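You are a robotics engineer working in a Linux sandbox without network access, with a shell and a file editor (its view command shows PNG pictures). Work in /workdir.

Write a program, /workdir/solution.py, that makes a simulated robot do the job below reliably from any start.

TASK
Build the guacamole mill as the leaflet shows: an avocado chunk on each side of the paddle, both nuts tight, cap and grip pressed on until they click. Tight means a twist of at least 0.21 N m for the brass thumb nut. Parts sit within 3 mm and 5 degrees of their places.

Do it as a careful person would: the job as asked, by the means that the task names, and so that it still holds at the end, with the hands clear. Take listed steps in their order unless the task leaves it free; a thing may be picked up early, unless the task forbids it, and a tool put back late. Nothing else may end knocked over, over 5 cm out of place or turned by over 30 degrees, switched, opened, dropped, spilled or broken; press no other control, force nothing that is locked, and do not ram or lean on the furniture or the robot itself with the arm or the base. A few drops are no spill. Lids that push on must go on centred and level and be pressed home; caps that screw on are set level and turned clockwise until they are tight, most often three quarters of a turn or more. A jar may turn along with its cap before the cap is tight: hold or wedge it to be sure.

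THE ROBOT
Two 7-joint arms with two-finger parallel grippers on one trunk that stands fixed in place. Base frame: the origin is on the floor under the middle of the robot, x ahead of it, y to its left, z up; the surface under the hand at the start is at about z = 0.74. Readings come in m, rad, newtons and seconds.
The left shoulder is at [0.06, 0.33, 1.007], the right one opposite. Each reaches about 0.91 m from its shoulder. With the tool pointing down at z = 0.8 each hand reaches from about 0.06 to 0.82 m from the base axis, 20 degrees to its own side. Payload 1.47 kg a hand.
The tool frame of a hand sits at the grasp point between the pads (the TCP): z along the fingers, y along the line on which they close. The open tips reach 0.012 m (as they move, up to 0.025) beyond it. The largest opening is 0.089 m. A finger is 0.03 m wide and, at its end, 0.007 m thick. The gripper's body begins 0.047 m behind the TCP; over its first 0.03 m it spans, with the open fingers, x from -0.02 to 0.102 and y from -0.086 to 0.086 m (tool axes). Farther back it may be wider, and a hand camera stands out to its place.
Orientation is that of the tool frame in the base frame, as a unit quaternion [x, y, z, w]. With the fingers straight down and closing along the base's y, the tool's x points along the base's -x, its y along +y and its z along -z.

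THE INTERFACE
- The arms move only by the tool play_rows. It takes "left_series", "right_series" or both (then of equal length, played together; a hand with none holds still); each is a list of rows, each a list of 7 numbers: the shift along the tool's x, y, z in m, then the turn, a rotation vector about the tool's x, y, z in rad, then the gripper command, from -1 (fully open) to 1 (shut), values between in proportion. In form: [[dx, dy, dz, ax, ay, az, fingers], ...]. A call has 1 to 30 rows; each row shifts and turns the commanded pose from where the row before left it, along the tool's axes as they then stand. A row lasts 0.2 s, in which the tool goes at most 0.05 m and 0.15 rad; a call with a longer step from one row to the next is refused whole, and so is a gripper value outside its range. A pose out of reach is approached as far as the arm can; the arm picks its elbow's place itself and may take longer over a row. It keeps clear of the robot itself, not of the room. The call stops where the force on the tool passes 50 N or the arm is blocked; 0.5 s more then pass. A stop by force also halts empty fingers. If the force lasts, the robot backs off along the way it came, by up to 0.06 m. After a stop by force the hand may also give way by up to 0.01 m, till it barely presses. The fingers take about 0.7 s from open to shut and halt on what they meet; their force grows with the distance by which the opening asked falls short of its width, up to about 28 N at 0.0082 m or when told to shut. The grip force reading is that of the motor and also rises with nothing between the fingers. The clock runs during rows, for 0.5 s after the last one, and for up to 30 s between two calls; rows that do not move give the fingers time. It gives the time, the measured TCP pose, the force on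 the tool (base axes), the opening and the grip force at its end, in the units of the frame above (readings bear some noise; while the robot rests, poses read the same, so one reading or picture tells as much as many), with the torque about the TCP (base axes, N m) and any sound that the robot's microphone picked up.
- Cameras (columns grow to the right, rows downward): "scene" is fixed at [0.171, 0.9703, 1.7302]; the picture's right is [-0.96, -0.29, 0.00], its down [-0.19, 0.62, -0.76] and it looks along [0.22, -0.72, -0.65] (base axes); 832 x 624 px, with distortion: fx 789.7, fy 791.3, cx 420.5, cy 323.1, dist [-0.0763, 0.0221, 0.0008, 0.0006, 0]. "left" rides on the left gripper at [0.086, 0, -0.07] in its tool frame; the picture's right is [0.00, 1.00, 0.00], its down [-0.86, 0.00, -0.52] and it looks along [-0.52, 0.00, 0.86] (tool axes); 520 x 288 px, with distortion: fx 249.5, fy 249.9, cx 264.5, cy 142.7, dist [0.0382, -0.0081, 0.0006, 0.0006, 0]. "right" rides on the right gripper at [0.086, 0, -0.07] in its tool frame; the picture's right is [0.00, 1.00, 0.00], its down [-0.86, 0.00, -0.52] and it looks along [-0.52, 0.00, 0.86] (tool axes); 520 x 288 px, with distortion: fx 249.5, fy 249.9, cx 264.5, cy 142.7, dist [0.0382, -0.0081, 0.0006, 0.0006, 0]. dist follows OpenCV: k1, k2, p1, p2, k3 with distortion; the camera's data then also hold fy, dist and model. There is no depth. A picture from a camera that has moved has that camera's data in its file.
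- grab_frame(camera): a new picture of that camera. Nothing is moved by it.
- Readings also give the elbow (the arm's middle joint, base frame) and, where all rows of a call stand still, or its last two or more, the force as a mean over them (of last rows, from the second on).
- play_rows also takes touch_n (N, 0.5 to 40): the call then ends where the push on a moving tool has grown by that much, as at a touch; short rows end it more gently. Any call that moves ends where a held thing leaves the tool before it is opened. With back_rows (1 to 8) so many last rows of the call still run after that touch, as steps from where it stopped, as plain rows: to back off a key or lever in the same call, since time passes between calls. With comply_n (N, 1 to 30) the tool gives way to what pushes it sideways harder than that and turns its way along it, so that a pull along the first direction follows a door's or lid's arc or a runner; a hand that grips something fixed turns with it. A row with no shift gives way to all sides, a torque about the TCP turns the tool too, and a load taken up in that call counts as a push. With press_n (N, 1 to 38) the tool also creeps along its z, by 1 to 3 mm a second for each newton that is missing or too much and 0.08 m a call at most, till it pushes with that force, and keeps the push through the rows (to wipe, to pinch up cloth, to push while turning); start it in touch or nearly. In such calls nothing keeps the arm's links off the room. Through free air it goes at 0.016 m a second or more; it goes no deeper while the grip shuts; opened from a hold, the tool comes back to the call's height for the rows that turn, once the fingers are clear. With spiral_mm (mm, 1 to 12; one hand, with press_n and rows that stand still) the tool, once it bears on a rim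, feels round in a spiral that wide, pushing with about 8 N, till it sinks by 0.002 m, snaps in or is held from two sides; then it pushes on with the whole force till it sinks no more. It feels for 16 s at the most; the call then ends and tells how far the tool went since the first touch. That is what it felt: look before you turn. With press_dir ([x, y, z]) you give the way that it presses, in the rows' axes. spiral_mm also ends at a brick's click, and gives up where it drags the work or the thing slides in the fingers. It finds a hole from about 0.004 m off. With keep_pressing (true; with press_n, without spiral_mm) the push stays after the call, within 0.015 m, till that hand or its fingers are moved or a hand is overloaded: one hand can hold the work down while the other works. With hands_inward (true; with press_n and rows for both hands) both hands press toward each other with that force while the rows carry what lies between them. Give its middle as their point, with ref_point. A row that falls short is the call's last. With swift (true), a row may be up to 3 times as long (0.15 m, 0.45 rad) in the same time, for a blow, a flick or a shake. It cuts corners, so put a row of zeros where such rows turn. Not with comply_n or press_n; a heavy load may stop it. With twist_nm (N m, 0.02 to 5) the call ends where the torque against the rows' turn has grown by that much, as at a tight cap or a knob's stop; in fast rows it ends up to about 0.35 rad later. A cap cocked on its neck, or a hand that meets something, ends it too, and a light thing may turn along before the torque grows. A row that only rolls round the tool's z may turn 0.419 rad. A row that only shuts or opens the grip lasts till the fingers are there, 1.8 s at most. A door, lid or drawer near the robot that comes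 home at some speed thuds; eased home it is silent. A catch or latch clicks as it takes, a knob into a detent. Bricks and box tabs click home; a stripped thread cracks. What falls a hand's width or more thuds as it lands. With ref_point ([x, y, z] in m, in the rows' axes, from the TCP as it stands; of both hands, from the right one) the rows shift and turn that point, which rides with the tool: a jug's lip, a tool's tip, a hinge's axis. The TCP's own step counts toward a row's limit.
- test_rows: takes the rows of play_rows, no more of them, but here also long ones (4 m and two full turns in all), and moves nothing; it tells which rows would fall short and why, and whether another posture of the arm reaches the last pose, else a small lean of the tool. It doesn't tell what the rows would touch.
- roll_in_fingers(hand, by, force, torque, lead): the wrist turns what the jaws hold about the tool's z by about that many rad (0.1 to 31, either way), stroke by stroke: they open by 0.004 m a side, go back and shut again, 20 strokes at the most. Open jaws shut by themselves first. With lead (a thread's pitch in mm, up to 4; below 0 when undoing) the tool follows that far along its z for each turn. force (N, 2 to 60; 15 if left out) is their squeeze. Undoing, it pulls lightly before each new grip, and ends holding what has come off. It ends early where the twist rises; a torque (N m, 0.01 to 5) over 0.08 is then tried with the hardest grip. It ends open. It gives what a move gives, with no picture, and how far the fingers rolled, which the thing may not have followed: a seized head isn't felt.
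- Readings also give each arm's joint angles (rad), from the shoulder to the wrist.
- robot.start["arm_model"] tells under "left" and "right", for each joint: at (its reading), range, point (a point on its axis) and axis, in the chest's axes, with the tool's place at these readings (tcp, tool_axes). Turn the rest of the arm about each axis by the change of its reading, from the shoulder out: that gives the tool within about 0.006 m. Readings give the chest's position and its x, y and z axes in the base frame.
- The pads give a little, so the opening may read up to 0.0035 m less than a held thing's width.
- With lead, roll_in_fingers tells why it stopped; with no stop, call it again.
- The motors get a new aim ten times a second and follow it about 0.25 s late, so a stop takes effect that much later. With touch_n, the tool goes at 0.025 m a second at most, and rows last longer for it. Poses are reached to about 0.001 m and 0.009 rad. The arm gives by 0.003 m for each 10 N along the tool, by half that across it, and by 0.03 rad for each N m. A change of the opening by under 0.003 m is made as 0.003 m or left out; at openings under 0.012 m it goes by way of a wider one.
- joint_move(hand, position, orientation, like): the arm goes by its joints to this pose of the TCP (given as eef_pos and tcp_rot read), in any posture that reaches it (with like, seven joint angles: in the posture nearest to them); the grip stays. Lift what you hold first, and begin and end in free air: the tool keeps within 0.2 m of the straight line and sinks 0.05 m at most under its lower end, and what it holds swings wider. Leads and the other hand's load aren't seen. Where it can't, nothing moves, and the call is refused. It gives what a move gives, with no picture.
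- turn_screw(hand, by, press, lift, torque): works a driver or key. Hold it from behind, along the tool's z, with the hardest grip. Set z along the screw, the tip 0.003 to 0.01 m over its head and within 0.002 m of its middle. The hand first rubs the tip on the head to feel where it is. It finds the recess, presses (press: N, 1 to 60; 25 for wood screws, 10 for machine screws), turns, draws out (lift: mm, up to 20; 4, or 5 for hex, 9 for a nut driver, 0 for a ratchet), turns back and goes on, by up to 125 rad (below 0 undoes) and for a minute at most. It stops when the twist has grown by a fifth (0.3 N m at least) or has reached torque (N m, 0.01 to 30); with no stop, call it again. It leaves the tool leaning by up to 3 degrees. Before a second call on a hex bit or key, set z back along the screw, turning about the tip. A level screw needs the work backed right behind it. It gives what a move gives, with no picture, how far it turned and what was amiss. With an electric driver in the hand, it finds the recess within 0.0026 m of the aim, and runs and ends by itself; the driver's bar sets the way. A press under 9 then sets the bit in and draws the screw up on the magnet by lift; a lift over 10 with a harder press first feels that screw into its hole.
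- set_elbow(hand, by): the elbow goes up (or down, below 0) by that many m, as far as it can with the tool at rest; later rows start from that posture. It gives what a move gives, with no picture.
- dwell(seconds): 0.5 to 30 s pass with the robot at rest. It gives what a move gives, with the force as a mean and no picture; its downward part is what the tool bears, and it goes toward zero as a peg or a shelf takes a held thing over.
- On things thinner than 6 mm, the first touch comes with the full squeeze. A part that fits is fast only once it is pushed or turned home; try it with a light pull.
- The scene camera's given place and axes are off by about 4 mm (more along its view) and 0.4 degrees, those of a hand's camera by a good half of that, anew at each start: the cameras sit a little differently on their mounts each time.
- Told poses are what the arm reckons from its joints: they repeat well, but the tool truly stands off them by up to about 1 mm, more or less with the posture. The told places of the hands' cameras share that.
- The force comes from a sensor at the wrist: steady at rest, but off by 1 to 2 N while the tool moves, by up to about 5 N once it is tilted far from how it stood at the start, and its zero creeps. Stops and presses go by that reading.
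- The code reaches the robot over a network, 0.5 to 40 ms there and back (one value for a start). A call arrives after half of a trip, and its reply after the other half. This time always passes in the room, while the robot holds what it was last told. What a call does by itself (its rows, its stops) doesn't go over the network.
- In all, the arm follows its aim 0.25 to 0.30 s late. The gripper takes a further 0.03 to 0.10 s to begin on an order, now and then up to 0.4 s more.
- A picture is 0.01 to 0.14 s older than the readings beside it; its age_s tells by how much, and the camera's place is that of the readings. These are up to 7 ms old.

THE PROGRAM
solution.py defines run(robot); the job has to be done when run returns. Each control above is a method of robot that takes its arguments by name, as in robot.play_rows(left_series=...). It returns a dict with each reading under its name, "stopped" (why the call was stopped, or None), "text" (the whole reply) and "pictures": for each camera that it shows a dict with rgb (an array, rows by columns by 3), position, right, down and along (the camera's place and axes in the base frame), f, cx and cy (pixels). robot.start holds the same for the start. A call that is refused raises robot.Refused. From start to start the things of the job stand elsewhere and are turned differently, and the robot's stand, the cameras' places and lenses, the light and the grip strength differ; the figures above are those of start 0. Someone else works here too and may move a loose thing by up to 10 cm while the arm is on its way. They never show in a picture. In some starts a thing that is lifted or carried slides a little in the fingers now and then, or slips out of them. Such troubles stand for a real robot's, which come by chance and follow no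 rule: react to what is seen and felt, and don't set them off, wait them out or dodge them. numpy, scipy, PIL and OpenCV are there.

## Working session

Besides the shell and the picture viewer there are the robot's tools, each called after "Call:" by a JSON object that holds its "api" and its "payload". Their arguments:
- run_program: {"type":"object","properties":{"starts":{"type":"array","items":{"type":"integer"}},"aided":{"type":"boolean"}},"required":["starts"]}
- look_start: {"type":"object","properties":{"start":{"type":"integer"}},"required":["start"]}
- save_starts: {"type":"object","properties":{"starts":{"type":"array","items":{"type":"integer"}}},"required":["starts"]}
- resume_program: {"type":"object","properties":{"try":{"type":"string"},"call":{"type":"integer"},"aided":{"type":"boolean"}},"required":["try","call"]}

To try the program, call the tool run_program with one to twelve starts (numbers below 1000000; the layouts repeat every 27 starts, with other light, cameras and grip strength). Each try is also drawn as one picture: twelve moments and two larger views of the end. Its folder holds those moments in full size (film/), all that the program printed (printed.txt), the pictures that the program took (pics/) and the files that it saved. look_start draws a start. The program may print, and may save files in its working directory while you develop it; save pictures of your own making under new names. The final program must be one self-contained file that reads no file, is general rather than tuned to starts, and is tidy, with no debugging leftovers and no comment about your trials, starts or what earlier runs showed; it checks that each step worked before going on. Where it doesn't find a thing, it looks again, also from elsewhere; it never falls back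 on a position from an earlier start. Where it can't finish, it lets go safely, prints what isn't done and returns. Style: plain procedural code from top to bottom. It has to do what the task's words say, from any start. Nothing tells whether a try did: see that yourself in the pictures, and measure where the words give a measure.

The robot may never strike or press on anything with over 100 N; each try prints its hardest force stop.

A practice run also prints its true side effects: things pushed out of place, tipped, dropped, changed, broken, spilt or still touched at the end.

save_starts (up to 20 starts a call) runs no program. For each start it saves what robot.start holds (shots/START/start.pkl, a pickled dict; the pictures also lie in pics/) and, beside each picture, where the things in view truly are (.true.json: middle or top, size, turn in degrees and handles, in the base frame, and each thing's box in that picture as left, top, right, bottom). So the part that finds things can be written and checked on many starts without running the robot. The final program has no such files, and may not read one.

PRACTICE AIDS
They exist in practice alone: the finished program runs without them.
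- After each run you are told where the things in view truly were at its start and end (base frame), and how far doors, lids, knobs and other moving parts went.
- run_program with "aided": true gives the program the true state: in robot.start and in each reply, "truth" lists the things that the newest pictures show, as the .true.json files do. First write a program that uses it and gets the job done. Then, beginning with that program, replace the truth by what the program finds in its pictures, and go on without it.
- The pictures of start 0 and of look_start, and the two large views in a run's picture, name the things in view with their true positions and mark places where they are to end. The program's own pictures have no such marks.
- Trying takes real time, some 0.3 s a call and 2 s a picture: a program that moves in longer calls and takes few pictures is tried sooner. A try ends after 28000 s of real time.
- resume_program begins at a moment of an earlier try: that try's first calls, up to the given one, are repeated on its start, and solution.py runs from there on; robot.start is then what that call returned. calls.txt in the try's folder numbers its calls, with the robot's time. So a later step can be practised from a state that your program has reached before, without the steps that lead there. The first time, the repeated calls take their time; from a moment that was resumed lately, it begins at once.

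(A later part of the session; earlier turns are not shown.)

```bash
cd /workdir; cat dev/10_head.py dev/20_camera.py dev/30_arms.py
```

```text
"""Builds the guacamole mill in the leaflet's order, by sight and by touch."""

import functools

import cv2
import numpy as np
from scipy.spatial import ConvexHull, cKDTree
from scipy.spatial.transform import Rotation

MM = 0.001
X, Y, Z = np.eye(3)
HANDS = ('right', 'left')
STATE = {}


class Setback(Exception):
    """A step did not go as planned."""


# ---------------------------------------------------------------- geometry

def unit(v):
    return np.asarray(v, float) / max(np.linalg.norm(v), 1e-12)


def turn(vector):
    """Rotation matrix of a rotation vector."""
    return cv2.Rodrigues(np.array(vector, float))[0]


def turn_of(matrix):
    """Rotation vector of a rotation matrix."""
    return Rotation.from_matrix(matrix[:3, :3]).as_rotvec()


def frame(place=(0, 0, 0), axes=None):
    pose = np.eye(4)
    pose[:3, 3] = place
    if axes is not None:
        pose[:3, :3] = axes
    return pose


def inverse(pose):
    return frame(-pose[:3, :3].T @ pose[:3, 3], pose[:3, :3].T)


def apply(pose, points):
    return np.asarray(points, float) @ pose[:3, :3].T + pose[:3, 3]


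def shifted(pose, by):
    return frame(pose[:3, 3] + by, pose[:3, :3])


def swing(start, end):
    """The smallest rotation that takes one direction to another."""
    start, end = unit(start), unit(end)
    axis = np.cross(start, end)
    if np.linalg.norm(axis) < 1e-9:
        axis = np.cross(start, X if abs(start[0]) < 0.9 else Y)
    return turn(unit(axis) * np.arccos(np.clip(start @ end, -1, 1)))


def lean_of(pose):
    """Angle between a thing's own z and the vertical, in degrees."""
    return np.degrees(np.arccos(np.clip(pose[2, 2], -1, 1)))


def heading_of(pose):
    level = swing(pose[:3, 2], Z) @ pose[:3, :3]
    return np.arctan2(level[1, 0], level[0, 0])


def wrap(angle, period=2 * np.pi):
    return (angle + period / 2) % period - period / 2


def circle(radius, z, x=0.0, y=0.0):
    count = int(np.clip(1300 * radius, 16, 72))
    angle = (np.arange(count) + 0.5) * 2 * np.pi / count
    return np.c_[x + radius * np.cos(angle), y + radius * np.sin(angle), np.full(count, float(z))]


def lathe(*profile, x=0.0, y=0.0):
    """Points on a turned shape, from (radius, height) pairs; all in mm."""
    rings = [np.linspace(a, b, int(np.hypot(*np.subtract(a, b)) / 5) + 2) for a, b in zip(profile, profile[1:])]
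    return np.vstack([circle(radius * MM, z * MM, x * MM, y * MM) for radius, z in np.vstack(rings or profile)])


def slab(width, length, low, high, corner=0.0, y=0.0, spacing=5):
    """Points in a plate with rounded corners and its length along y; all in mm."""
    grid = np.meshgrid(*[np.linspace(a, b, int((b - a) / spacing) + 2) for a, b in
                         ((-width / 2, width / 2), (-length / 2, length / 2), (low, high))])
    points = np.stack(grid, -1).reshape(-1, 3)
    beyond = points - np.clip(points, *np.outer([-1, 1], [width / 2 - corner, length / 2 - corner, np.inf]))
    points -= beyond * np.maximum(0, 1 - corner / (np.linalg.norm(beyond, axis=1)[:, None] + 1e-9))
    return (points + Y * y) * MM

# ---------------------------------------------------------------- the hand cameras

CAMERA_DIP = 0.5435
CAMERA_MOUNT = frame([0.086, 0, -0.07], turn(-Y * CAMERA_DIP) @ turn(Z * np.pi / 2))
FULL_OPENING = 0.089
# Straight stretches of the outline of one fully open finger, in the tool's axes.
FINGER_EDGES = MM * np.array([
    [[15.0, -51.6, 11.54], [15.0, -47.6, 11.54]], [[9.0, -44.4, 11.15], [-11.0, -44.4, 11.09]],
    [[-13.88, -44.4, 7.0], [-13.99, -44.4, -12.0]], [[15.0, -52.3, -1.0], [15.0, -52.3, 8.0]],
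    [[15.0, -53.28, -22.0], [15.0, -53.23, -8.0]]])


def tip_reach(opening):
    """How far the finger tips reach beyond the TCP at an opening."""
    return np.sqrt(0.055 ** 2 - (opening / 2 - 0.009) ** 2) - 0.0305


def make_view(picture, opening, mount):
    """A picture freed of its distortion, with the poses of its tool and its camera."""
    lens = np.array([[picture['f'], 0, picture['cx']], [0, picture['fy'], picture['cy']], [0, 0, 1]])
    maps = cv2.initUndistortRectifyMap(lens, np.array(picture['dist'], float), None, lens,
                                       picture['rgb'].shape[1::-1], cv2.CV_32FC1)
    image = cv2.remap(picture['rgb'].astype(np.float32), *maps, cv2.INTER_CUBIC, borderMode=cv2.BORDER_REPLICATE)
    axes = Rotation.from_matrix(np.array([picture['right'], picture['down'], picture['along']]).T).as_matrix()
    tool = frame(picture['position'], axes) @ inverse(CAMERA_MOUNT)
    return {'image': cv2.GaussianBlur(np.maximum(image, 0), (0, 0), 0.7), 'lens': lens, 'tool': tool,
            'eye': tool @ mount, 'opening': opening, 'maps': {}}


def project(view, points):
    local = (np.asarray(points, float) - view['eye'][:3, 3]) @ view['eye'][:3, :3]
    return local[..., :2] / np.maximum(local[..., 2:], 0.01) * np.diag(view['lens'])[:2] + view['lens'][:2, 2]


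def rays(view, pixels):
    flat = (np.asarray(pixels, float) - view['lens'][:2, 2]) / np.diag(view['lens'])[:2]
    return np.concatenate([flat, np.ones_like(flat[..., :1])], -1) @ view['eye'][:3, :3].T


def on_level(view, pixels, z):
    """Where the rays of pixels meet the level plane at height z."""
    way = rays(view, pixels)
    return view['eye'][:3, 3] + way * (z - view['eye'][2, 3]) / np.minimum(way[..., 2:], -1e-6)


def sample(image, pixels):
    pixels = np.asarray(pixels, np.float32)
    return cv2.remap(image, pixels[..., 0], pixels[..., 1], cv2.INTER_LINEAR, borderMode=cv2.BORDER_REPLICATE)


def visible(view, points, margin=1.2 * MM):
    """Which points lie inside the picture and not behind a finger."""
    pixels = project(view, points)
    height, width = view['image'].shape[:2]
    seen = (pixels > 5).all(1) & (pixels < [width - 6, height - 6]).all(1)
    to_tool = inverse(view['tool'])
    eye = apply(to_tool, view['eye'][:3, 3])
    way = apply(to_tool, points) - eye + 1e-9
    for low, high in finger_boxes(view['opening']):
        a, b = (low - margin - eye) / way, (high + margin - eye) / way
        enter, leave = np.minimum(a, b).max(1), np.maximum(a, b).min(1)
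        seen &= (enter > leave) | (enter > 1)
    return seen


def finger_boxes(opening):
    """Both fingers as boxes (low corner, high corner) in the tool's axes."""
    half, tip = opening / 2, tip_reach(opening)
    one = np.array([[[-0.015, half, tip - 0.011], [0.015, half + 0.0075, tip]],
                    [[-0.016, half, tip - 0.045], [0.016, half + 0.0135, tip - 0.011]],
                    [[-0.013, half - 0.001, -0.06], [0.013, half + 0.028, tip - 0.041]]])
    return np.concatenate([one, np.sort(one * [1, -1, 1], axis=1)])


def find_edges(view, pixels, normals, reach, likeness):
    """Along each outward normal: the offset of the edge at which likeness falls, and its strength."""
    steps = np.arange(-reach - 3, reach + 3.01, 0.5)
    line = pixels[:, None] + steps[None, :, None] * normals[:, None]
    colour = sample(view['image'], line)
    slope = np.linalg.norm(colour[:, 3:] - colour[:, :-3], axis=2)
    like = sample(likeness, line)
    fall = np.maximum(like[:, :-7] - like[:, 7:], 0)
    slope, middle = slope[:, 2:-2], steps[:-7] + 1.75
    peak = np.zeros(slope.shape, bool)
    peak[:, 1:-1] = (slope[:, 1:-1] >= slope[:, :-2]) & (slope[:, 1:-1] >= slope[:, 2:])
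    score = peak * fall * np.minimum(slope / 10, 1) * np.exp(-0.5 * (middle / (reach + 1)) ** 2)
    best, row = np.clip(score.argmax(1), 1, slope.shape[1] - 2), np.arange(len(pixels))
    before, at, after = slope[row, best - 1], slope[row, best], slope[row, best + 1]
    fine = np.clip((before - after) / (2 * (before - 2 * at + after) - 1e-6), -0.5, 0.5)
    return middle[best] + 0.5 * fine, score[row, best]


def edge_rows(view, spots, pixels, normals, reach, likeness):
    """For spots on an outline: their place, their edge's offset for a shift along each axis, its offset and strength."""
    slopes = [((project(view, spots + 1e-4 * axis) - pixels) * normals).sum(1) / 1e-4 for axis in np.eye(3)]
    return np.c_[spots, np.transpose(slopes), np.transpose(find_edges(view, pixels, normals, reach, likeness))]


def finger_rows(view, reach):
    """The edge rows of the fully open fingers."""
    ends = apply(view['tool'], np.concatenate([FINGER_EDGES, FINGER_EDGES[:, ::-1] * [1, -1, 1]]))
    spots = np.linspace(ends[:, 0], ends[:, 1], 8).reshape(-1, 3)
    pixels = project(view, spots)
    normals = (project(view, spots + 0.01 * np.tile(ends[:, 1] - ends[:, 0], (8, 1))) - pixels)[:, ::-1] * [1, -1]
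    normals /= np.linalg.norm(normals, axis=1)[:, None]
    return edge_rows(view, spots, pixels, normals, reach, -np.log(view['image'].mean(2) + 10))


def effect_on(rows, centre, axes):
    """How the offsets of edge rows change with a shift along some axes and a turn about them."""
    return np.c_[rows[:, 3:6] @ axes, np.cross(rows[:, :3] - centre, rows[:, 3:6]) @ axes]


def robust_step(change, offsets, weights, spread, so_far, reach):
    """Least squares step that explains the edge offsets, with strays weighed down and a prior."""
    step = np.zeros(len(spread))
    for scale in np.maximum([reach / 2, reach / 4, reach / 8, reach / 8], 0.4):
        weight = weights / (1 + ((offsets - change @ step) / scale) ** 2) ** 1.5 / 0.3 ** 2
        normal = change.T @ (change * weight[:, None]) + np.diag(spread ** -2.0)
        step = np.linalg.solve(normal, change.T @ (weight * offsets) - so_far / spread ** 2)
    return step, offsets - change @ step



# ---------------------------------------------------------------- the arms

def command(name, **arguments):
    """Calls one of the robot's controls and keeps its readings."""
    try:
        reply = getattr(STATE['robot'], name)(**arguments)
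    except STATE['robot'].Refused as refusal:
        raise Setback(f'the robot refused a call: {refusal}') from refusal
    STATE['readings'].update(reply)
    return reply


def reading(hand, name):
    return np.array(STATE['readings'][f'{hand}_{name}'], float)


def tool_pose(hand):
    return frame(reading(hand, 'eef_pos'), Rotation.from_quat(reading(hand, 'tcp_rot')).as_matrix())


def pointing_down(heading, pitch=0.0):
    """Tool axes with the camera toward a heading; a pitch tips the fingers to the camera's side."""
    return turn(Z * heading) @ np.diag([1.0, -1, -1]) @ turn(Y * pitch)


def arm_frames(hand, angles):
    """For rows of joint angles: the tool's poses, and each joint's point and axis."""
    model = {key: np.array(value, float) for key, value in STATE['robot'].start['arm_model'][hand].items()}
    axes = np.tile(np.eye(3), (len(angles), 1, 1))
    shift = np.tile(np.array(STATE['robot'].start['chest position'], float), (len(angles), 1))
    points, directions = [], []
    for point, axis, change in zip(model['point'], model['axis'], (angles - model['at']).T):
        points.append(axes @ point + shift)
        directions.append(axes @ axis)
        axes = axes @ Rotation.from_rotvec(np.outer(change, unit(axis))).as_matrix()
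        shift = points[-1] - axes @ point
    poses = np.tile(np.eye(4), (len(angles), 1, 1))
    poses[:, :3, :3], poses[:, :3, 3] = axes @ model['tool_axes'].T, axes @ model['tcp'] + shift
    return poses, np.stack(points, 1), np.stack(directions, 1)


def postures(hand, goals, near=None):
    """Joint angles, with the elbow up, for many tool poses, and which of them the arm takes with ease."""
    goals = np.array(goals)
    angles = np.zeros((len(goals), 7)) + ([0, 0, 0, 2, 0, 1.2, 0] if near is None else near)
    for count in range(40):
        poses, points, axes = arm_frames(hand, angles)
        twist = Rotation.from_matrix(goals[:, :3, :3] @ poses[:, :3, :3].transpose(0, 2, 1)).as_rotvec()
        miss = np.hstack([goals[:, :3, 3] - poses[:, :3, 3], 0.3 * twist])
        effect = np.concatenate([np.cross(axes, poses[:, None, :3, 3] - points), 0.3 * axes], 2)
        effect[:, 2] = 0
        if count < 6 and near is None:
            effect[:, 4] = 0
        pull = np.linalg.solve(effect.transpose(0, 2, 1) @ effect + 2e-4 * np.eye(6), miss[..., None])
        step = (effect @ pull)[..., 0]
        angles += step / np.maximum(1, np.abs(step / [0.4, 0.4, 1, 0.4, 0.3, 0.4, 1.5]).max(1))[:, None]
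        if count > 6 and np.abs(step).max() < 1e-3:
            break
    if near is None:
        angles[:, 6] = wrap(angles[:, 6])
    low, high = np.array([-2.0, -1.8, -3, 0.12, -2.0, -0.5, -3.25]), np.array([2.0, 1.8, 3, 3.1, 2.0, 2.9, 3.25])
    ease = np.linalg.svd(effect, compute_uv=False)[:, 5]
    good = (np.linalg.norm(miss, axis=1) < MM) & (angles > low).all(1) & (angles < high).all(1) & (ease > 0.028)
    return angles, good


def rows_between(start, end, fingers, stride):
    way, spin = end[:3, 3] - start[:3, 3], turn_of(inverse(start) @ end)
    count = int(max(1, np.ceil(np.linalg.norm(way) / stride), np.ceil(np.linalg.norm(spin) / 0.1)))
    return [[*(way / count @ start[:3, :3] @ turn(spin * row / count)).tolist(), *(spin / count).tolist(), fingers]
            for row in range(count)]


def play(hand, rows, **options):
    """Plays rows; returns why they were stopped, or None."""
    for first in range(0, len(rows), 30):
        stopped = command('play_rows', **{f'{hand}_series': rows[first:first + 30]}, **options)['stopped']
        if stopped:
            return stopped
    return None


def note_aim(hand, goal, stopped):
    """Keeps the commanded pose, from which the next rows count."""
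    astray = np.linalg.norm(tool_pose(hand)[:3, 3] - goal[:3, 3]) > 3 * MM
    STATE['aim'][hand] = tool_pose(hand) if stopped or astray else goal


def move(hand, *goals, stride=0.025, **options):
    """Takes the tool in straight lines through some poses; returns why it was stopped, or None."""
    path = [STATE['aim'][hand], *goals]
    stopped = play(hand, [row for start, end in zip(path, goals)
                          for row in rows_between(start, end, STATE['fingers'][hand], stride)], **options)
    note_aim(hand, goals[-1], stopped)
    return stopped


def go(hand, *goals, stride=0.025):
    """A move through free air."""
    stopped = move(hand, *goals, stride=stride)
    if stopped:
        raise Setback(f'the {hand} hand was {stopped}')


def lift(hand, height, stride=0.015):
    go(hand, shifted(STATE['aim'][hand], Z * height), stride=stride)


def stand_still(hand, rows=2, **options):
    """Plays rows that do not move the tool, for what the options do."""
    reply = command('play_rows', **{f'{hand}_series': [[0, 0, 0, 0, 0, 0, STATE['fingers'][hand]]] * rows}, **options)
    STATE['aim'][hand] = tool_pose(hand) if options else STATE['aim'][hand]
    return reply


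def set_opening(hand, opening):
    fingers = float(np.clip(1 - 2 * opening / FULL_OPENING, -1, 1))
    if fingers != STATE['fingers'][hand]:
        STATE['fingers'][hand] = fingers
        stand_still(hand, 1)


def swing_to(hand, goal, angles):
    """Takes the tool to a pose by the arm's joints."""
    stopped = command('joint_move', hand=hand, position=goal[:3, 3].tolist(),
                      orientation=Rotation.from_matrix(goal[:3, :3]).as_quat().tolist(),
                      like=np.clip(angles, -2.95, [3.1] * 6 + [2.95]).tolist())['stopped']
    note_aim(hand, goal, stopped)
    if stopped:
        raise Setback(f'the {hand} hand was {stopped}')


def look(hand):
    picture = command('grab_frame', camera=hand)['pictures'][hand]
    return {**make_view(picture, float(reading(hand, 'width')), STATE['mount'][hand]), 'hand': hand}


def get_ready(robot):
    STATE.update(robot=robot, readings=dict(robot.start), aim={}, fingers={}, mount={}, parts=[], cradles=[], held=None)
    for hand in HANDS:
        STATE['aim'][hand], STATE['fingers'][hand] = tool_pose(hand), -1.0
        STATE['mount'][hand] = calibrate([make_view(robot.start['pictures'][hand], FULL_OPENING, CAMERA_MOUNT)])
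```

```bash
cd /workdir; cat dev/40_parts.py dev/50_seeing.py
```

```text
# ---------------------------------------------------------------- the parts

TABLE_TOP, BOARD_TOP = 0.74, 0.752
ROD_Y, ROD_TOP = 0.092, 0.199
# The bench round the mill, in the axes of its base: the board's corners, the table's near edge and the wall.
BOARD_LOW, BOARD_HIGH = np.array([-0.225, -0.43]), np.array([0.105, 0.43])
TABLE_EDGE, WALL = -0.254, -0.575


def corners(points):
    flat = np.ptp(points[:, 2]) == 0
    return points[ConvexHull(points[:, :2] if flat else points).vertices]


def edge(colour, points, inward=False, within=None):
    """An outline to be seen in pictures: a colour ends at a convex piece, or inward at a hole, within a rim."""
    return {'colour': colour, 'points': corners(points), 'inward': inward, 'within': within}


def describe(colour, solids, edges=None, body=None, holes=(), turns=24, flips=False, rests=(), count=1):
    """A kind of part, with its origin under its middle and its z up as it sits in the mill.

    Its main colour shows on some convex solids, less some holes. It looks the same in so many turns about z.
    Rests are the leans in degrees and the levels at which it may be found, besides upright on board or table."""
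    body = np.vstack(solids) if body is None else np.vstack(body)
    return {'colour': colour, 'solids': [corners(solid) for solid in solids], 'body': body, 'turns': turns,
            'edges': edges or [edge(colour, solid) for solid in solids], 'holes': holes, 'flips': flips,
            'rests': (*rests, (0, BOARD_TOP), (0, TABLE_TOP)), 'count': count, 'height': body[:, 2].max(),
            'middle': (np.vstack(solids).min(0) + np.vstack(solids).max(0)) / 2}


def top_face(points):
    return points[points[:, 2] == points[:, 2].max()]


def spacer(colour, length):
    tube = lathe((10, 0), (10, length))
    return describe(colour, [tube], [edge(colour, tube), edge('dark', lathe((4.6, length)))],
                    flips=True, rests=LYING, count=2)


LYING, TIPPED, CRADLED = [(90, BOARD_TOP), (90, TABLE_TOP)], [(11, TABLE_TOP)], [(0, BOARD_TOP + 9 * MM)]
BASE, RODS = slab(150, 230, 0, 22, corner=3, spacing=9), [lathe((4, 22), (4, 199), y=y) for y in (-92, 92)]
LEAFLET = apply(frame(axes=turn(Y * 0.63)), slab(2, 420, 0, 325, spacing=12))
BOWL = lathe((30, 0), (30, 4), (37, 7), (48, 14), (55, 22), (60, 35), (62.5, 56))
DECK, DECK_HOLE = slab(144, 224, 0, 12, corner=12), lathe((55, 0), (55, 12))
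HOPPER, HOPPER_RIM = lathe((53.5, 0), (53.5, 18), (61, 18), (61, 21), (55, 21), (64, 66)), lathe((61.5, 66))
SIEVE, SIEVE_HUB = lathe((50, 0), (50, 3), (0.1, 3)), lathe((11, 3), (11, 19))
BLADES = [slab(3, 94, 0.5, 27.5), lathe((11, 16), (11, 28))]
SHAFT = [lathe((5, 28), (5, 106)), lathe((4, 106), (4, 118)), lathe((2.4, 118), (2.4, 128))]
CHUNK = MM * np.array([[share * np.cos(a) - 14.5, y, share * np.sin(a)] for y in np.linspace(-21, 21, 8)
                       for share in (0, 15, 29 * np.sqrt(1 - ((y - 7) / 50) ** 2)) for a in np.linspace(0, 1.57, 9)])
BRIDGE = slab(30, 220, 0, 14, corner=8, spacing=3)
CRANK, CRANK_PIN = slab(24, 88, 0, 12, corner=8, y=-32, spacing=3), lathe((4, 12), (4, 32), y=-64)
NUT = lathe((14.7, 0), (14.7, 14))
KINDS = {
    'base': describe('red', [BASE], [edge('red', slab(150, 230, 1.5, 20, 3)), edge('brass', lathe((40, 24.4))),
                                     *[edge('steel', rod) for rod in RODS]], [BASE, *RODS], turns=2),
    'leaflet': describe('paper', [LEAFLET], turns=1),
    'bowl': describe('blue', [BOWL], body=[BOWL, BOWL * [0.95, 0.95, 1]], rests=TIPPED),
    'deck': describe('red', [DECK], [edge('lit red', slab(144, 224, 10.4, 10.4, 12)), edge('lit red', top_face(DECK_HOLE), True),
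                                     *[edge('lit red', lathe((4.7, 12), y=y), True) for y in (-92, 92)]],
                     [DECK[np.hypot(DECK[:, 0], DECK[:, 1]) > 55 * MM], DECK_HOLE], [DECK_HOLE],
                     turns=2, rests=CRADLED),
    'hopper': describe('grey', [lathe((65.5, 66))],
                       [edge('grey', lathe((64, 66))), edge('grey', HOPPER_RIM, True),
                        edge('grey', lathe((51, 3)), within=HOPPER_RIM), edge('grey', lathe((45, 3)), True, HOPPER_RIM)],
                       [HOPPER, lathe((45, 3), (51, 3), (51, 18), (61.5, 66))], [lathe((60, 66))], rests=TIPPED),
    'sieve': describe('grey', [SIEVE], [edge('grey', SIEVE), edge('brass', SIEVE_HUB), edge('dark', lathe((4.6, 19)))],
                      [SIEVE, SIEVE_HUB], rests=TIPPED),
    'paddle': describe('green', BLADES, [*[edge('green', p) for p in BLADES], *[edge('steel', p) for p in SHAFT]],
                       BLADES + SHAFT, turns=2),
    'bridge': describe('red', [BRIDGE], [edge('lit red', slab(30, 220, 12.4, 12.4, 8)), edge('lit red', lathe((5.5, 14)), True),
                                         *[edge('lit red', lathe((4.7, 14), y=y), True) for y in (-92, 92)]],
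                       turns=2, rests=CRADLED),
    'crank': describe('black', [CRANK], [edge('black', CRANK), edge('lit black', top_face(CRANK)),
                                         edge('dark', top_face(slab(6.5, 8.5, 0, 12))), edge('light', CRANK_PIN)],
                      [CRANK, CRANK_PIN], turns=1, rests=CRADLED),
    'long spacer': spacer('black', 75),
    'short spacer': spacer('green', 60),
    'chunk': describe('avocado', [CHUNK], [edge('yellow', CHUNK)], turns=1, count=2),
    'nut': describe('brass', [NUT], [edge('brass', NUT), edge('dark', lathe((4.2, 14)))], flips=True,
                    rests=[*LYING, (30, TABLE_TOP), (55, TABLE_TOP)], count=2),
    'grip': describe('green', [lathe((9.5, 0), (12, 8), (13, 18), (12.3, 27), (9, 33), (6, 35))], rests=LYING),
    'cap': describe('brass', [lathe((9.4, 0), (9.4, 13), (5.5, 18))], rests=LYING),
}


def off_board(points):
    """How far some points lie beyond the board's edge; before the mill is found, all count as on the board."""
    if 'bench' not in STATE:
        return np.full(np.shape(points)[:-1], -1.0)
    local = apply(inverse(STATE['bench']), points)[..., :2]
    return np.maximum(BOARD_LOW - local, local - BOARD_HIGH).max(-1)


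def ground(points):
    """Height of the board or the table under some points."""
    return np.where(off_board(points) < 0, BOARD_TOP, TABLE_TOP)


def middle_of(part):
    return apply(part['pose'], KINDS[part['kind']]['middle'])


def body_of(part):
    return apply(part['pose'], KINDS[part['kind']]['body'])



# ---------------------------------------------------------------- seeing the parts

def ramp(value, start, end):
    return np.clip((value - start) / (end - start), 0, 1)


def likeness(view, colour):
    """For each pixel, how much it looks like a colour, judged against the wood in the same picture."""
    if not view['maps']:
        logs = np.log(cv2.GaussianBlur(view['image'], (0, 0), 0.6) + 6)
        shades = np.stack([logs.mean(2), logs[..., 0] - logs[..., 1], logs[..., 1] - logs[..., 2]])
        wood = (np.abs(shades[1] - 0.24) < 0.12) & (np.abs(shades[2] - 0.5) < 0.2) & (shades[0] > np.median(shades[0]))
        usual = np.median(shades[:, wood], 1) if wood.mean() > 0.03 else [np.percentile(shades[0], 80), 0.23, 0.47]
        light, red, yellow = shades - np.float32(usual)[:, None, None]
        ripe = ramp(yellow + red + 0.7 * light, -0.1, 0.1)
        view['maps'] = {
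            'red': ramp(red - 0.6 * yellow, 0.06, 0.2) * ramp(red, -0.04, 0.05) * ramp(light, -1.9, -1.4),
            'green': ramp(red, -0.03, -0.12) * ramp(yellow - 2 * red, 0.15, 0.35) * (1 - ripe),
            'avocado': ramp(red, 0.04, -0.08) * ramp(yellow, 0.15, 0.4) * ripe,
            'brass': ramp(yellow, 0.17, 0.45) * ramp(red, -0.14, -0.04),
            'blue': ramp(yellow + red, -0.45, -0.85),
            'black': ramp(light + 2 * np.minimum(yellow + red, 0), -0.7, -1.15) * ramp(yellow + red, 0.22, 0.05)
            * ramp(yellow + red, -0.95, -0.7) * ramp(red, -0.36, -0.26),
            'grey': ramp(yellow + red, -0.1, -0.3) * ramp(yellow + red, -0.95, -0.7) * ramp(light, -0.9, -0.5),
            'paper': ramp(yellow + red, -0.1, -0.25) * ramp(light, -1.0, -0.6),
            'steel': ramp(yellow + red + 0.15 * light, 0.0, -0.25),
            'yellow': ramp(yellow, 0.17, 0.5), 'light': ramp(light, -1.0, 0.3), 'dark': ramp(light, -0.7, -2.4)}
        view['maps']['lit red'] = view['maps']['red'] * ramp(light, -1.4, -0.3)
        view['maps']['lit black'] = view['maps']['black'] * ramp(light, -1.8, -0.7)
    return view['maps'][colour]


def outline(view, points):
    """Spots along the outline of a convex piece, their pixels and outward normals, and the outline itself."""
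    pixels = project(view, points)
    ring = cv2.convexHull(pixels.astype(np.float32), returnPoints=False)[:, 0]
    edges = pixels[np.roll(ring, -1)] - pixels[ring]
    lengths = np.linalg.norm(edges, axis=1) + 1e-9
    ends = np.cumsum(lengths)
    marks = np.linspace(0, ends[-1], int(np.clip(ends[-1] / 3, 8, 200)), endpoint=False)
    edge = np.searchsorted(ends, marks, 'right')
    back = ((ends[edge] - marks) / lengths[edge])[:, None]
    spots = points[ring[edge]] * back + points[np.roll(ring, -1)[edge]] * (1 - back)
    normals = edges[edge, ::-1] * [1, -1] / lengths[edge, None]
    return spots, project(view, spots), normals, pixels[ring].astype(np.float32)


def depth_in(ring, pixels):
    """How far some pixels lie inside a convex outline."""
    normals = (np.roll(ring, -1, 0) - ring)[:, ::-1] * [1, -1]
    normals /= np.linalg.norm(normals, axis=1)[:, None] + 1e-9
    return ((ring * normals).sum(1) - pixels @ normals.T).min(1)


def contours(view, kind, pose):
    """The visible stretches of a part's edges: (colour, spots, pixels, normals away from the colour) for each."""
    edges = KINDS[kind]['edges']
    lines = [outline(view, apply(pose, piece['points'])) for piece in edges]
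    found = []
    for piece, (spots, pixels, normals, _) in zip(edges, lines):
        seen = visible(view, spots)
        for ring in view.get('hidden', ()):
            seen &= depth_in(ring, pixels) < -2
        if np.ptp(piece['points'][:, 2]) == 0:
            seen &= unit(view['eye'][:3, 3] - spots[0]) @ pose[:3, 2] > 0.3
        if piece['within'] is not None:
            seen &= depth_in(outline(view, apply(pose, piece['within']))[3], pixels) > 2
        for other, line in zip(edges, lines):
            if other is not piece and other['colour'] == piece['colour'] and np.ptp(other['points'][:, 2]) > 0:
                seen &= piece['inward'] | (depth_in(line[3], pixels) < -1)
        if seen.any():
            found.append((piece['colour'], spots[seen], pixels[seen], normals[seen] * (-1 if piece['inward'] else 1)))
    return found


def nudged(pose, centre, axes, change):
    """A pose shifted and turned about a centre, along the given axes."""
    spin = turn(axes @ change[3:6])
    return frame(centre + spin @ (pose[:3, 3] - centre) + axes @ change[:3], spin @ pose[:3, :3])


def part_rows(view, kind, pose, reach):
    """The edge rows of a part, each with a last entry that is 0 on shiny steel and 1 on plain colours."""
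    rows = [np.c_[edge_rows(view, *line, reach, likeness(view, colour)), np.full(len(line[0]), colour != 'steel')]
            for colour, *line in contours(view, kind, pose)]
    rows = np.vstack(rows or [np.zeros((0, 9))])
    rows[:, 7] = ramp(rows[:, 7], 0.05, 0.4)
    return rows


def fit(kind, pose, views, shift, tip, axes=np.eye(3), centre=None, reaches=(8, 4, 2)):
    """Lays a part's outline on the edges in some pictures, with the doubt about its place (mm) and turn (degrees).

    Returns the pose, and the share of its visible outline that lies on edges of its colour."""
    spread = np.r_[np.multiply(shift, MM), np.radians(tip), 0.4] + 1e-6
    centre = apply(pose, KINDS[kind]['middle']) if centre is None else centre
    change, share = np.zeros(7), 0.0
    for reach in reaches:
        now = nudged(pose, centre, axes, change)
        rows = np.vstack([part_rows(view, kind, now, reach) for view in views])
        offsets, strength, plain = rows[:, 6:].T
        if plain.sum() < 8:
            return now, 0.0
        effect = np.c_[effect_on(rows, centre + axes @ change[:3], axes), np.ones(len(rows))]
        weights = strength * (0.3 + 0.7 * plain) * min(0.25, 30 / len(rows))
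        step, misses = robust_step(effect, offsets - change[6], weights, spread, change, reach)
        change += step
        share = np.average(strength * (np.abs(misses) < 1.5), weights=plain)
    return nudged(pose, centre, axes, change), share


def calibrate(views, parts=()):
    """The camera's true mount on the tool, from where the open fingers and some level parts show in its pictures."""
    spread = np.r_[1.1 * MM, 1.1 * MM, 2.5 * MM, [0.0035] * 3, 0.3, np.tile([0.004, 0.004, 0.03, 0.4], len(parts))]
    error = np.zeros(len(spread))
    for reach in (14, 8, 4, 3, 3):
        effects, offsets, weights = [], [], []
        for view in views:
            view['eye'] = view['tool'] @ CAMERA_MOUNT @ frame(error[:3], turn(error[3:6]))
            found = [(finger_rows(view, reach), 6, None)]
            for index, part in enumerate(parts if reach < 5 else ()):
                x, y, spin = error[7 + 4 * index:10 + 4 * index]
                pose = nudged(part['pose'], middle_of(part), np.eye(3), np.array([x, y, 0, 0, 0, spin]))
                found.append((part_rows(view, part['kind'], pose, reach), 10 + 4 * index, middle_of(part)))
            for rows, column, centre in found:
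                effect = np.zeros((len(rows), len(error)))
                effect[:, :6], effect[:, column] = -effect_on(rows, view['eye'][:3, 3], view['eye'][:3, :3]), 1
                if centre is not None:
                    effect[:, column - 3:column] = effect_on(rows, centre, np.eye(3))[:, [0, 1, 5]]
                effects.append(effect)
                offsets.append(rows[:, 6] - error[column])
                weights.append((rows[:, 7] > 0.2) / len(views) if centre is None else 0.04 * rows[:, 7] * rows[:, 8])
        error += robust_step(np.vstack(effects), np.hstack(offsets), np.hstack(weights), spread, error, reach)[0]
    return CAMERA_MOUNT @ frame(error[:3], turn(error[3:6]))





def clear_pixels(view):
    """The pixels that look at the table top and not at a finger, the mill or the leaflet."""
    if 'clear' not in view:
        height, width = view['image'].shape[:2]
        mask = np.zeros((height, width), np.uint8)
        mask[4:-4, 4:-4] = 1
        if 'bench' in STATE:
            spots = on_level(view, np.stack(np.meshgrid(np.arange(width), np.arange(height)), -1), TABLE_TOP)
            local = apply(inverse(STATE['bench']), spots)
            mask &= (local[..., 0] > TABLE_EDGE + 3 * MM) & (local[..., 1] > WALL + 10 * MM)
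        for low, high in finger_boxes(view['opening']):
            box = np.stack(np.meshgrid(*np.transpose([low - 1.5 * MM, high + 1.5 * MM])), -1).reshape(-1, 3)
            cv2.fillConvexPoly(mask, cv2.convexHull(project(view, apply(view['tool'], box)).astype(np.int32)), 0)
        for part in STATE['parts']:
            if part['placed']:
                for solid in KINDS[part['kind']]['solids'] if part['kind'] == 'base' else [KINDS[part['kind']]['body']]:
                    cv2.fillConvexPoly(mask, cv2.convexHull(np.int32(project(view, apply(part['pose'], solid)))), 0)
        view['clear'] = mask.astype(np.float32)
    return view['clear']


def silhouette(kind, to_pixels, size):
    """A part's main colour as a mask, and a band beside it."""
    shape = np.zeros(size, np.uint8)
    for value, pieces in ((1, KINDS[kind]['solids']), (0, KINDS[kind]['holes'])):
        for piece in pieces:
            cv2.fillConvexPoly(shape, cv2.convexHull(np.int32(to_pixels(piece) * 16)), value, shift=4)
    return shape, cv2.dilate(shape, np.ones((13, 13))) - cv2.dilate(shape, np.ones((3, 3)))


def cover(kind, pose, views):
    """How well a part's shape covers a patch of its colour and no more, from 0 to 1."""
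    scores, weights = [0.0], [0.1]
    for view in views:
        points = apply(pose, np.vstack(KINDS[kind]['solids']))
        pixels = project(view, points)
        low, high = np.int32(np.maximum([pixels.min(0) - 8, pixels.max(0) + 9], 0))
        window = np.s_[low[1]:high[1], low[0]:high[0]]
        clear, like = clear_pixels(view)[window], likeness(view, KINDS[kind]['colour'])[window]
        if clear.any():
            inside, beside = silhouette(kind, lambda piece: project(view, apply(pose, piece)) - low, clear.shape) * clear
            scores.append((like * inside).sum() / (inside.sum() + 1) - 1.5 * (like * beside).sum() / (beside.sum() + 1))
            weights.append(sample(clear_pixels(view), pixels[None]).mean() ** 2)
    return np.average(scores, weights=weights)


def resting(kind, middle, heading, lean, level):
    """The pose of a part with its middle over a spot and its lowest point on a level."""
    axes = turn(Z * heading) @ turn(Y * np.radians(lean))
    pose = frame(middle - axes @ KINDS[kind]['middle'], axes)
    return shifted(pose, Z * (level - apply(pose, KINDS[kind]['body'])[:, 2].min()))


def is_tipped(pose):
    return 4 < lean_of(pose) < 80


def can_rest(kind, pose):
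    """Whether a part could stay so: on the board, on the table, or tipped over the board's edge."""
    points = apply(pose, KINDS[kind]['body'])
    beyond, height = off_board(points), points[:, 2] - BOARD_TOP
    if height.min() > -4 * MM:
        return off_board(apply(pose, KINDS[kind]['middle'])) < 5 * MM
    return beyond[height < -3 * MM].min() > -5 * MM and (not is_tipped(pose) or np.hypot(beyond, height).min() < 6 * MM)


def mosaic(views, colour, z):
    """A colour's likeness on a level plane, as the mean over some pictures, and the spots of its cells."""
    spots = np.stack(np.meshgrid(np.arange(0.12, 0.92, 0.002), np.arange(-0.76, 0.6, 0.002), [z]), -1)[:, :, 0]
    total, weight = 0, 1e-3
    for view in views:
        pixels = project(view, spots)
        clear = sample(clear_pixels(view), pixels)
        total, weight = total + clear * sample(likeness(view, colour), pixels), weight + clear
    return np.float32(total / weight), spots


def seeds(kind, views, lean):
    """The spots and headings at which the shape of a kind of part, seen from above, matches its colour."""
    poses = [resting(kind, np.zeros(3), heading, lean, BOARD_TOP - 4 * MM)
             for heading in np.arange(0, np.pi, np.pi / 12 if lean or KINDS[kind]['turns'] < 3 else np.pi)]
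    like, spots = mosaic(views, KINDS[kind]['colour'], apply(poses[0], KINDS[kind]['middle'])[2])
    half = int(np.ptp(np.vstack(KINDS[kind]['solids']), axis=0).max() / 0.003) + 8
    matches = []
    for pose in poses:
        inside, beside = silhouette(kind, lambda piece: apply(pose, piece)[:, :2] / 0.002 + half, (2 * half + 1,) * 2)
        kernel = np.float32(inside / inside.sum() - 0.8 * beside / beside.sum())
        matches.append(cv2.filter2D(like, -1, kernel, borderType=cv2.BORDER_CONSTANT))
    best = cv2.GaussianBlur(np.max(matches, 0), (0, 0), 1)
    peaks = np.argwhere((best == cv2.dilate(best, np.ones((13, 13)))) & (best > max(0.15, 0.35 * best.max())))
    return [(spots[row, column], np.argmax([match[row, column] for match in matches]) * np.pi / 12)
            for row, column in sorted(peaks, key=lambda peak: -best[tuple(peak)])[:8]]


def settle(kind, pose, views, shift=8, reaches=(8, 4, 2)):
    """Fits a part that rests on the bench; returns its pose and how well it shows."""
    axes = turn(Z * np.arctan2(pose[1, 2], pose[0, 2]))
    points = apply(pose, KINDS[kind]['body'])
    if is_tipped(pose):
        pose, share = fit(kind, pose, views, (shift, shift, 0.3), (3, 10, 15), axes, points[points[:, 2].argmin()], reaches)
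    elif lean_of(pose) > 45:
        pose, share = fit(kind, pose, views, (shift, shift, 0.4), (0.1, 1, 15), axes, None, reaches)
    else:
        pose, share = fit(kind, pose, views, (shift, shift, 0.3), (0.1, 0.1, 10), axes, None, reaches)
    return pose, (share + cover(kind, pose, views)) / 2 - 0.04 * is_tipped(pose)


def sightings(kind, views):
    """Where a kind of part seems to be in some pictures, as new parts."""
    found = []
    for lying in {lean == 90 for lean, _ in KINDS[kind]['rests']}:
        for spot, angle in seeds(kind, views, 90 * lying):
            for lean, level in [rest for rest in KINDS[kind]['rests'] if (rest[0] == 90) == lying]:
                count = 8 if lean else 1 if KINDS[kind]['turns'] > 2 else 4
                poses = [resting(kind, spot, angle + 2 * np.pi * k / count, lean, level) for k in range(count)]
                scores = [cover(kind, pose, views) if can_rest(kind, pose) else 0 for pose in poses]
                for index in np.argsort(scores)[-2:]:
                    if scores[index] > 0.05:
                        pose, score = settle(kind, poses[index], views)
                        if score > 0.4 and can_rest(kind, pose):
                            found.append({'kind': kind, 'pose': pose, 'score': score, 'placed': False})
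    return found


def overlap(part, other):
    apart = np.linalg.norm(middle_of(other) - middle_of(part))
    return apart < 0.017 or apart < 0.15 and min(np.linalg.norm(body_of(one) - middle_of(two), axis=1).min()
                                                 for one, two in ((part, other), (other, part))) < 0.008


def sort_out(found, known):
    """Of some sightings, the best set in which none overlaps another or a known part and no kind is too many."""
    found = sorted([part for part in found if not any(overlap(part, other) for other in known)], key=lambda part: -part['score'])
    kinds, clash = [part['kind'] for part in found], functools.cache(lambda a, b: overlap(found[a], found[b]))

    def greedy(order):
        taken = []
        for index in order:
            room = KINDS[kinds[index]]['count'] - sum(other['kind'] == kinds[index] for other in known)
            if sum(kinds[other] == kinds[index] for other in taken) < room and not any(clash(index, other) for other in taken):
                taken.append(index)
        return taken

    best = greedy(range(len(found)))
    for first in sorted(kinds.index(kind) for kind in set(kinds)):
        best = max(best, greedy([first, *best, *range(len(found))]), key=lambda taken: sum(found[k]['score'] - 0.3 for k in taken))
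    return [found[index] for index in best]
```

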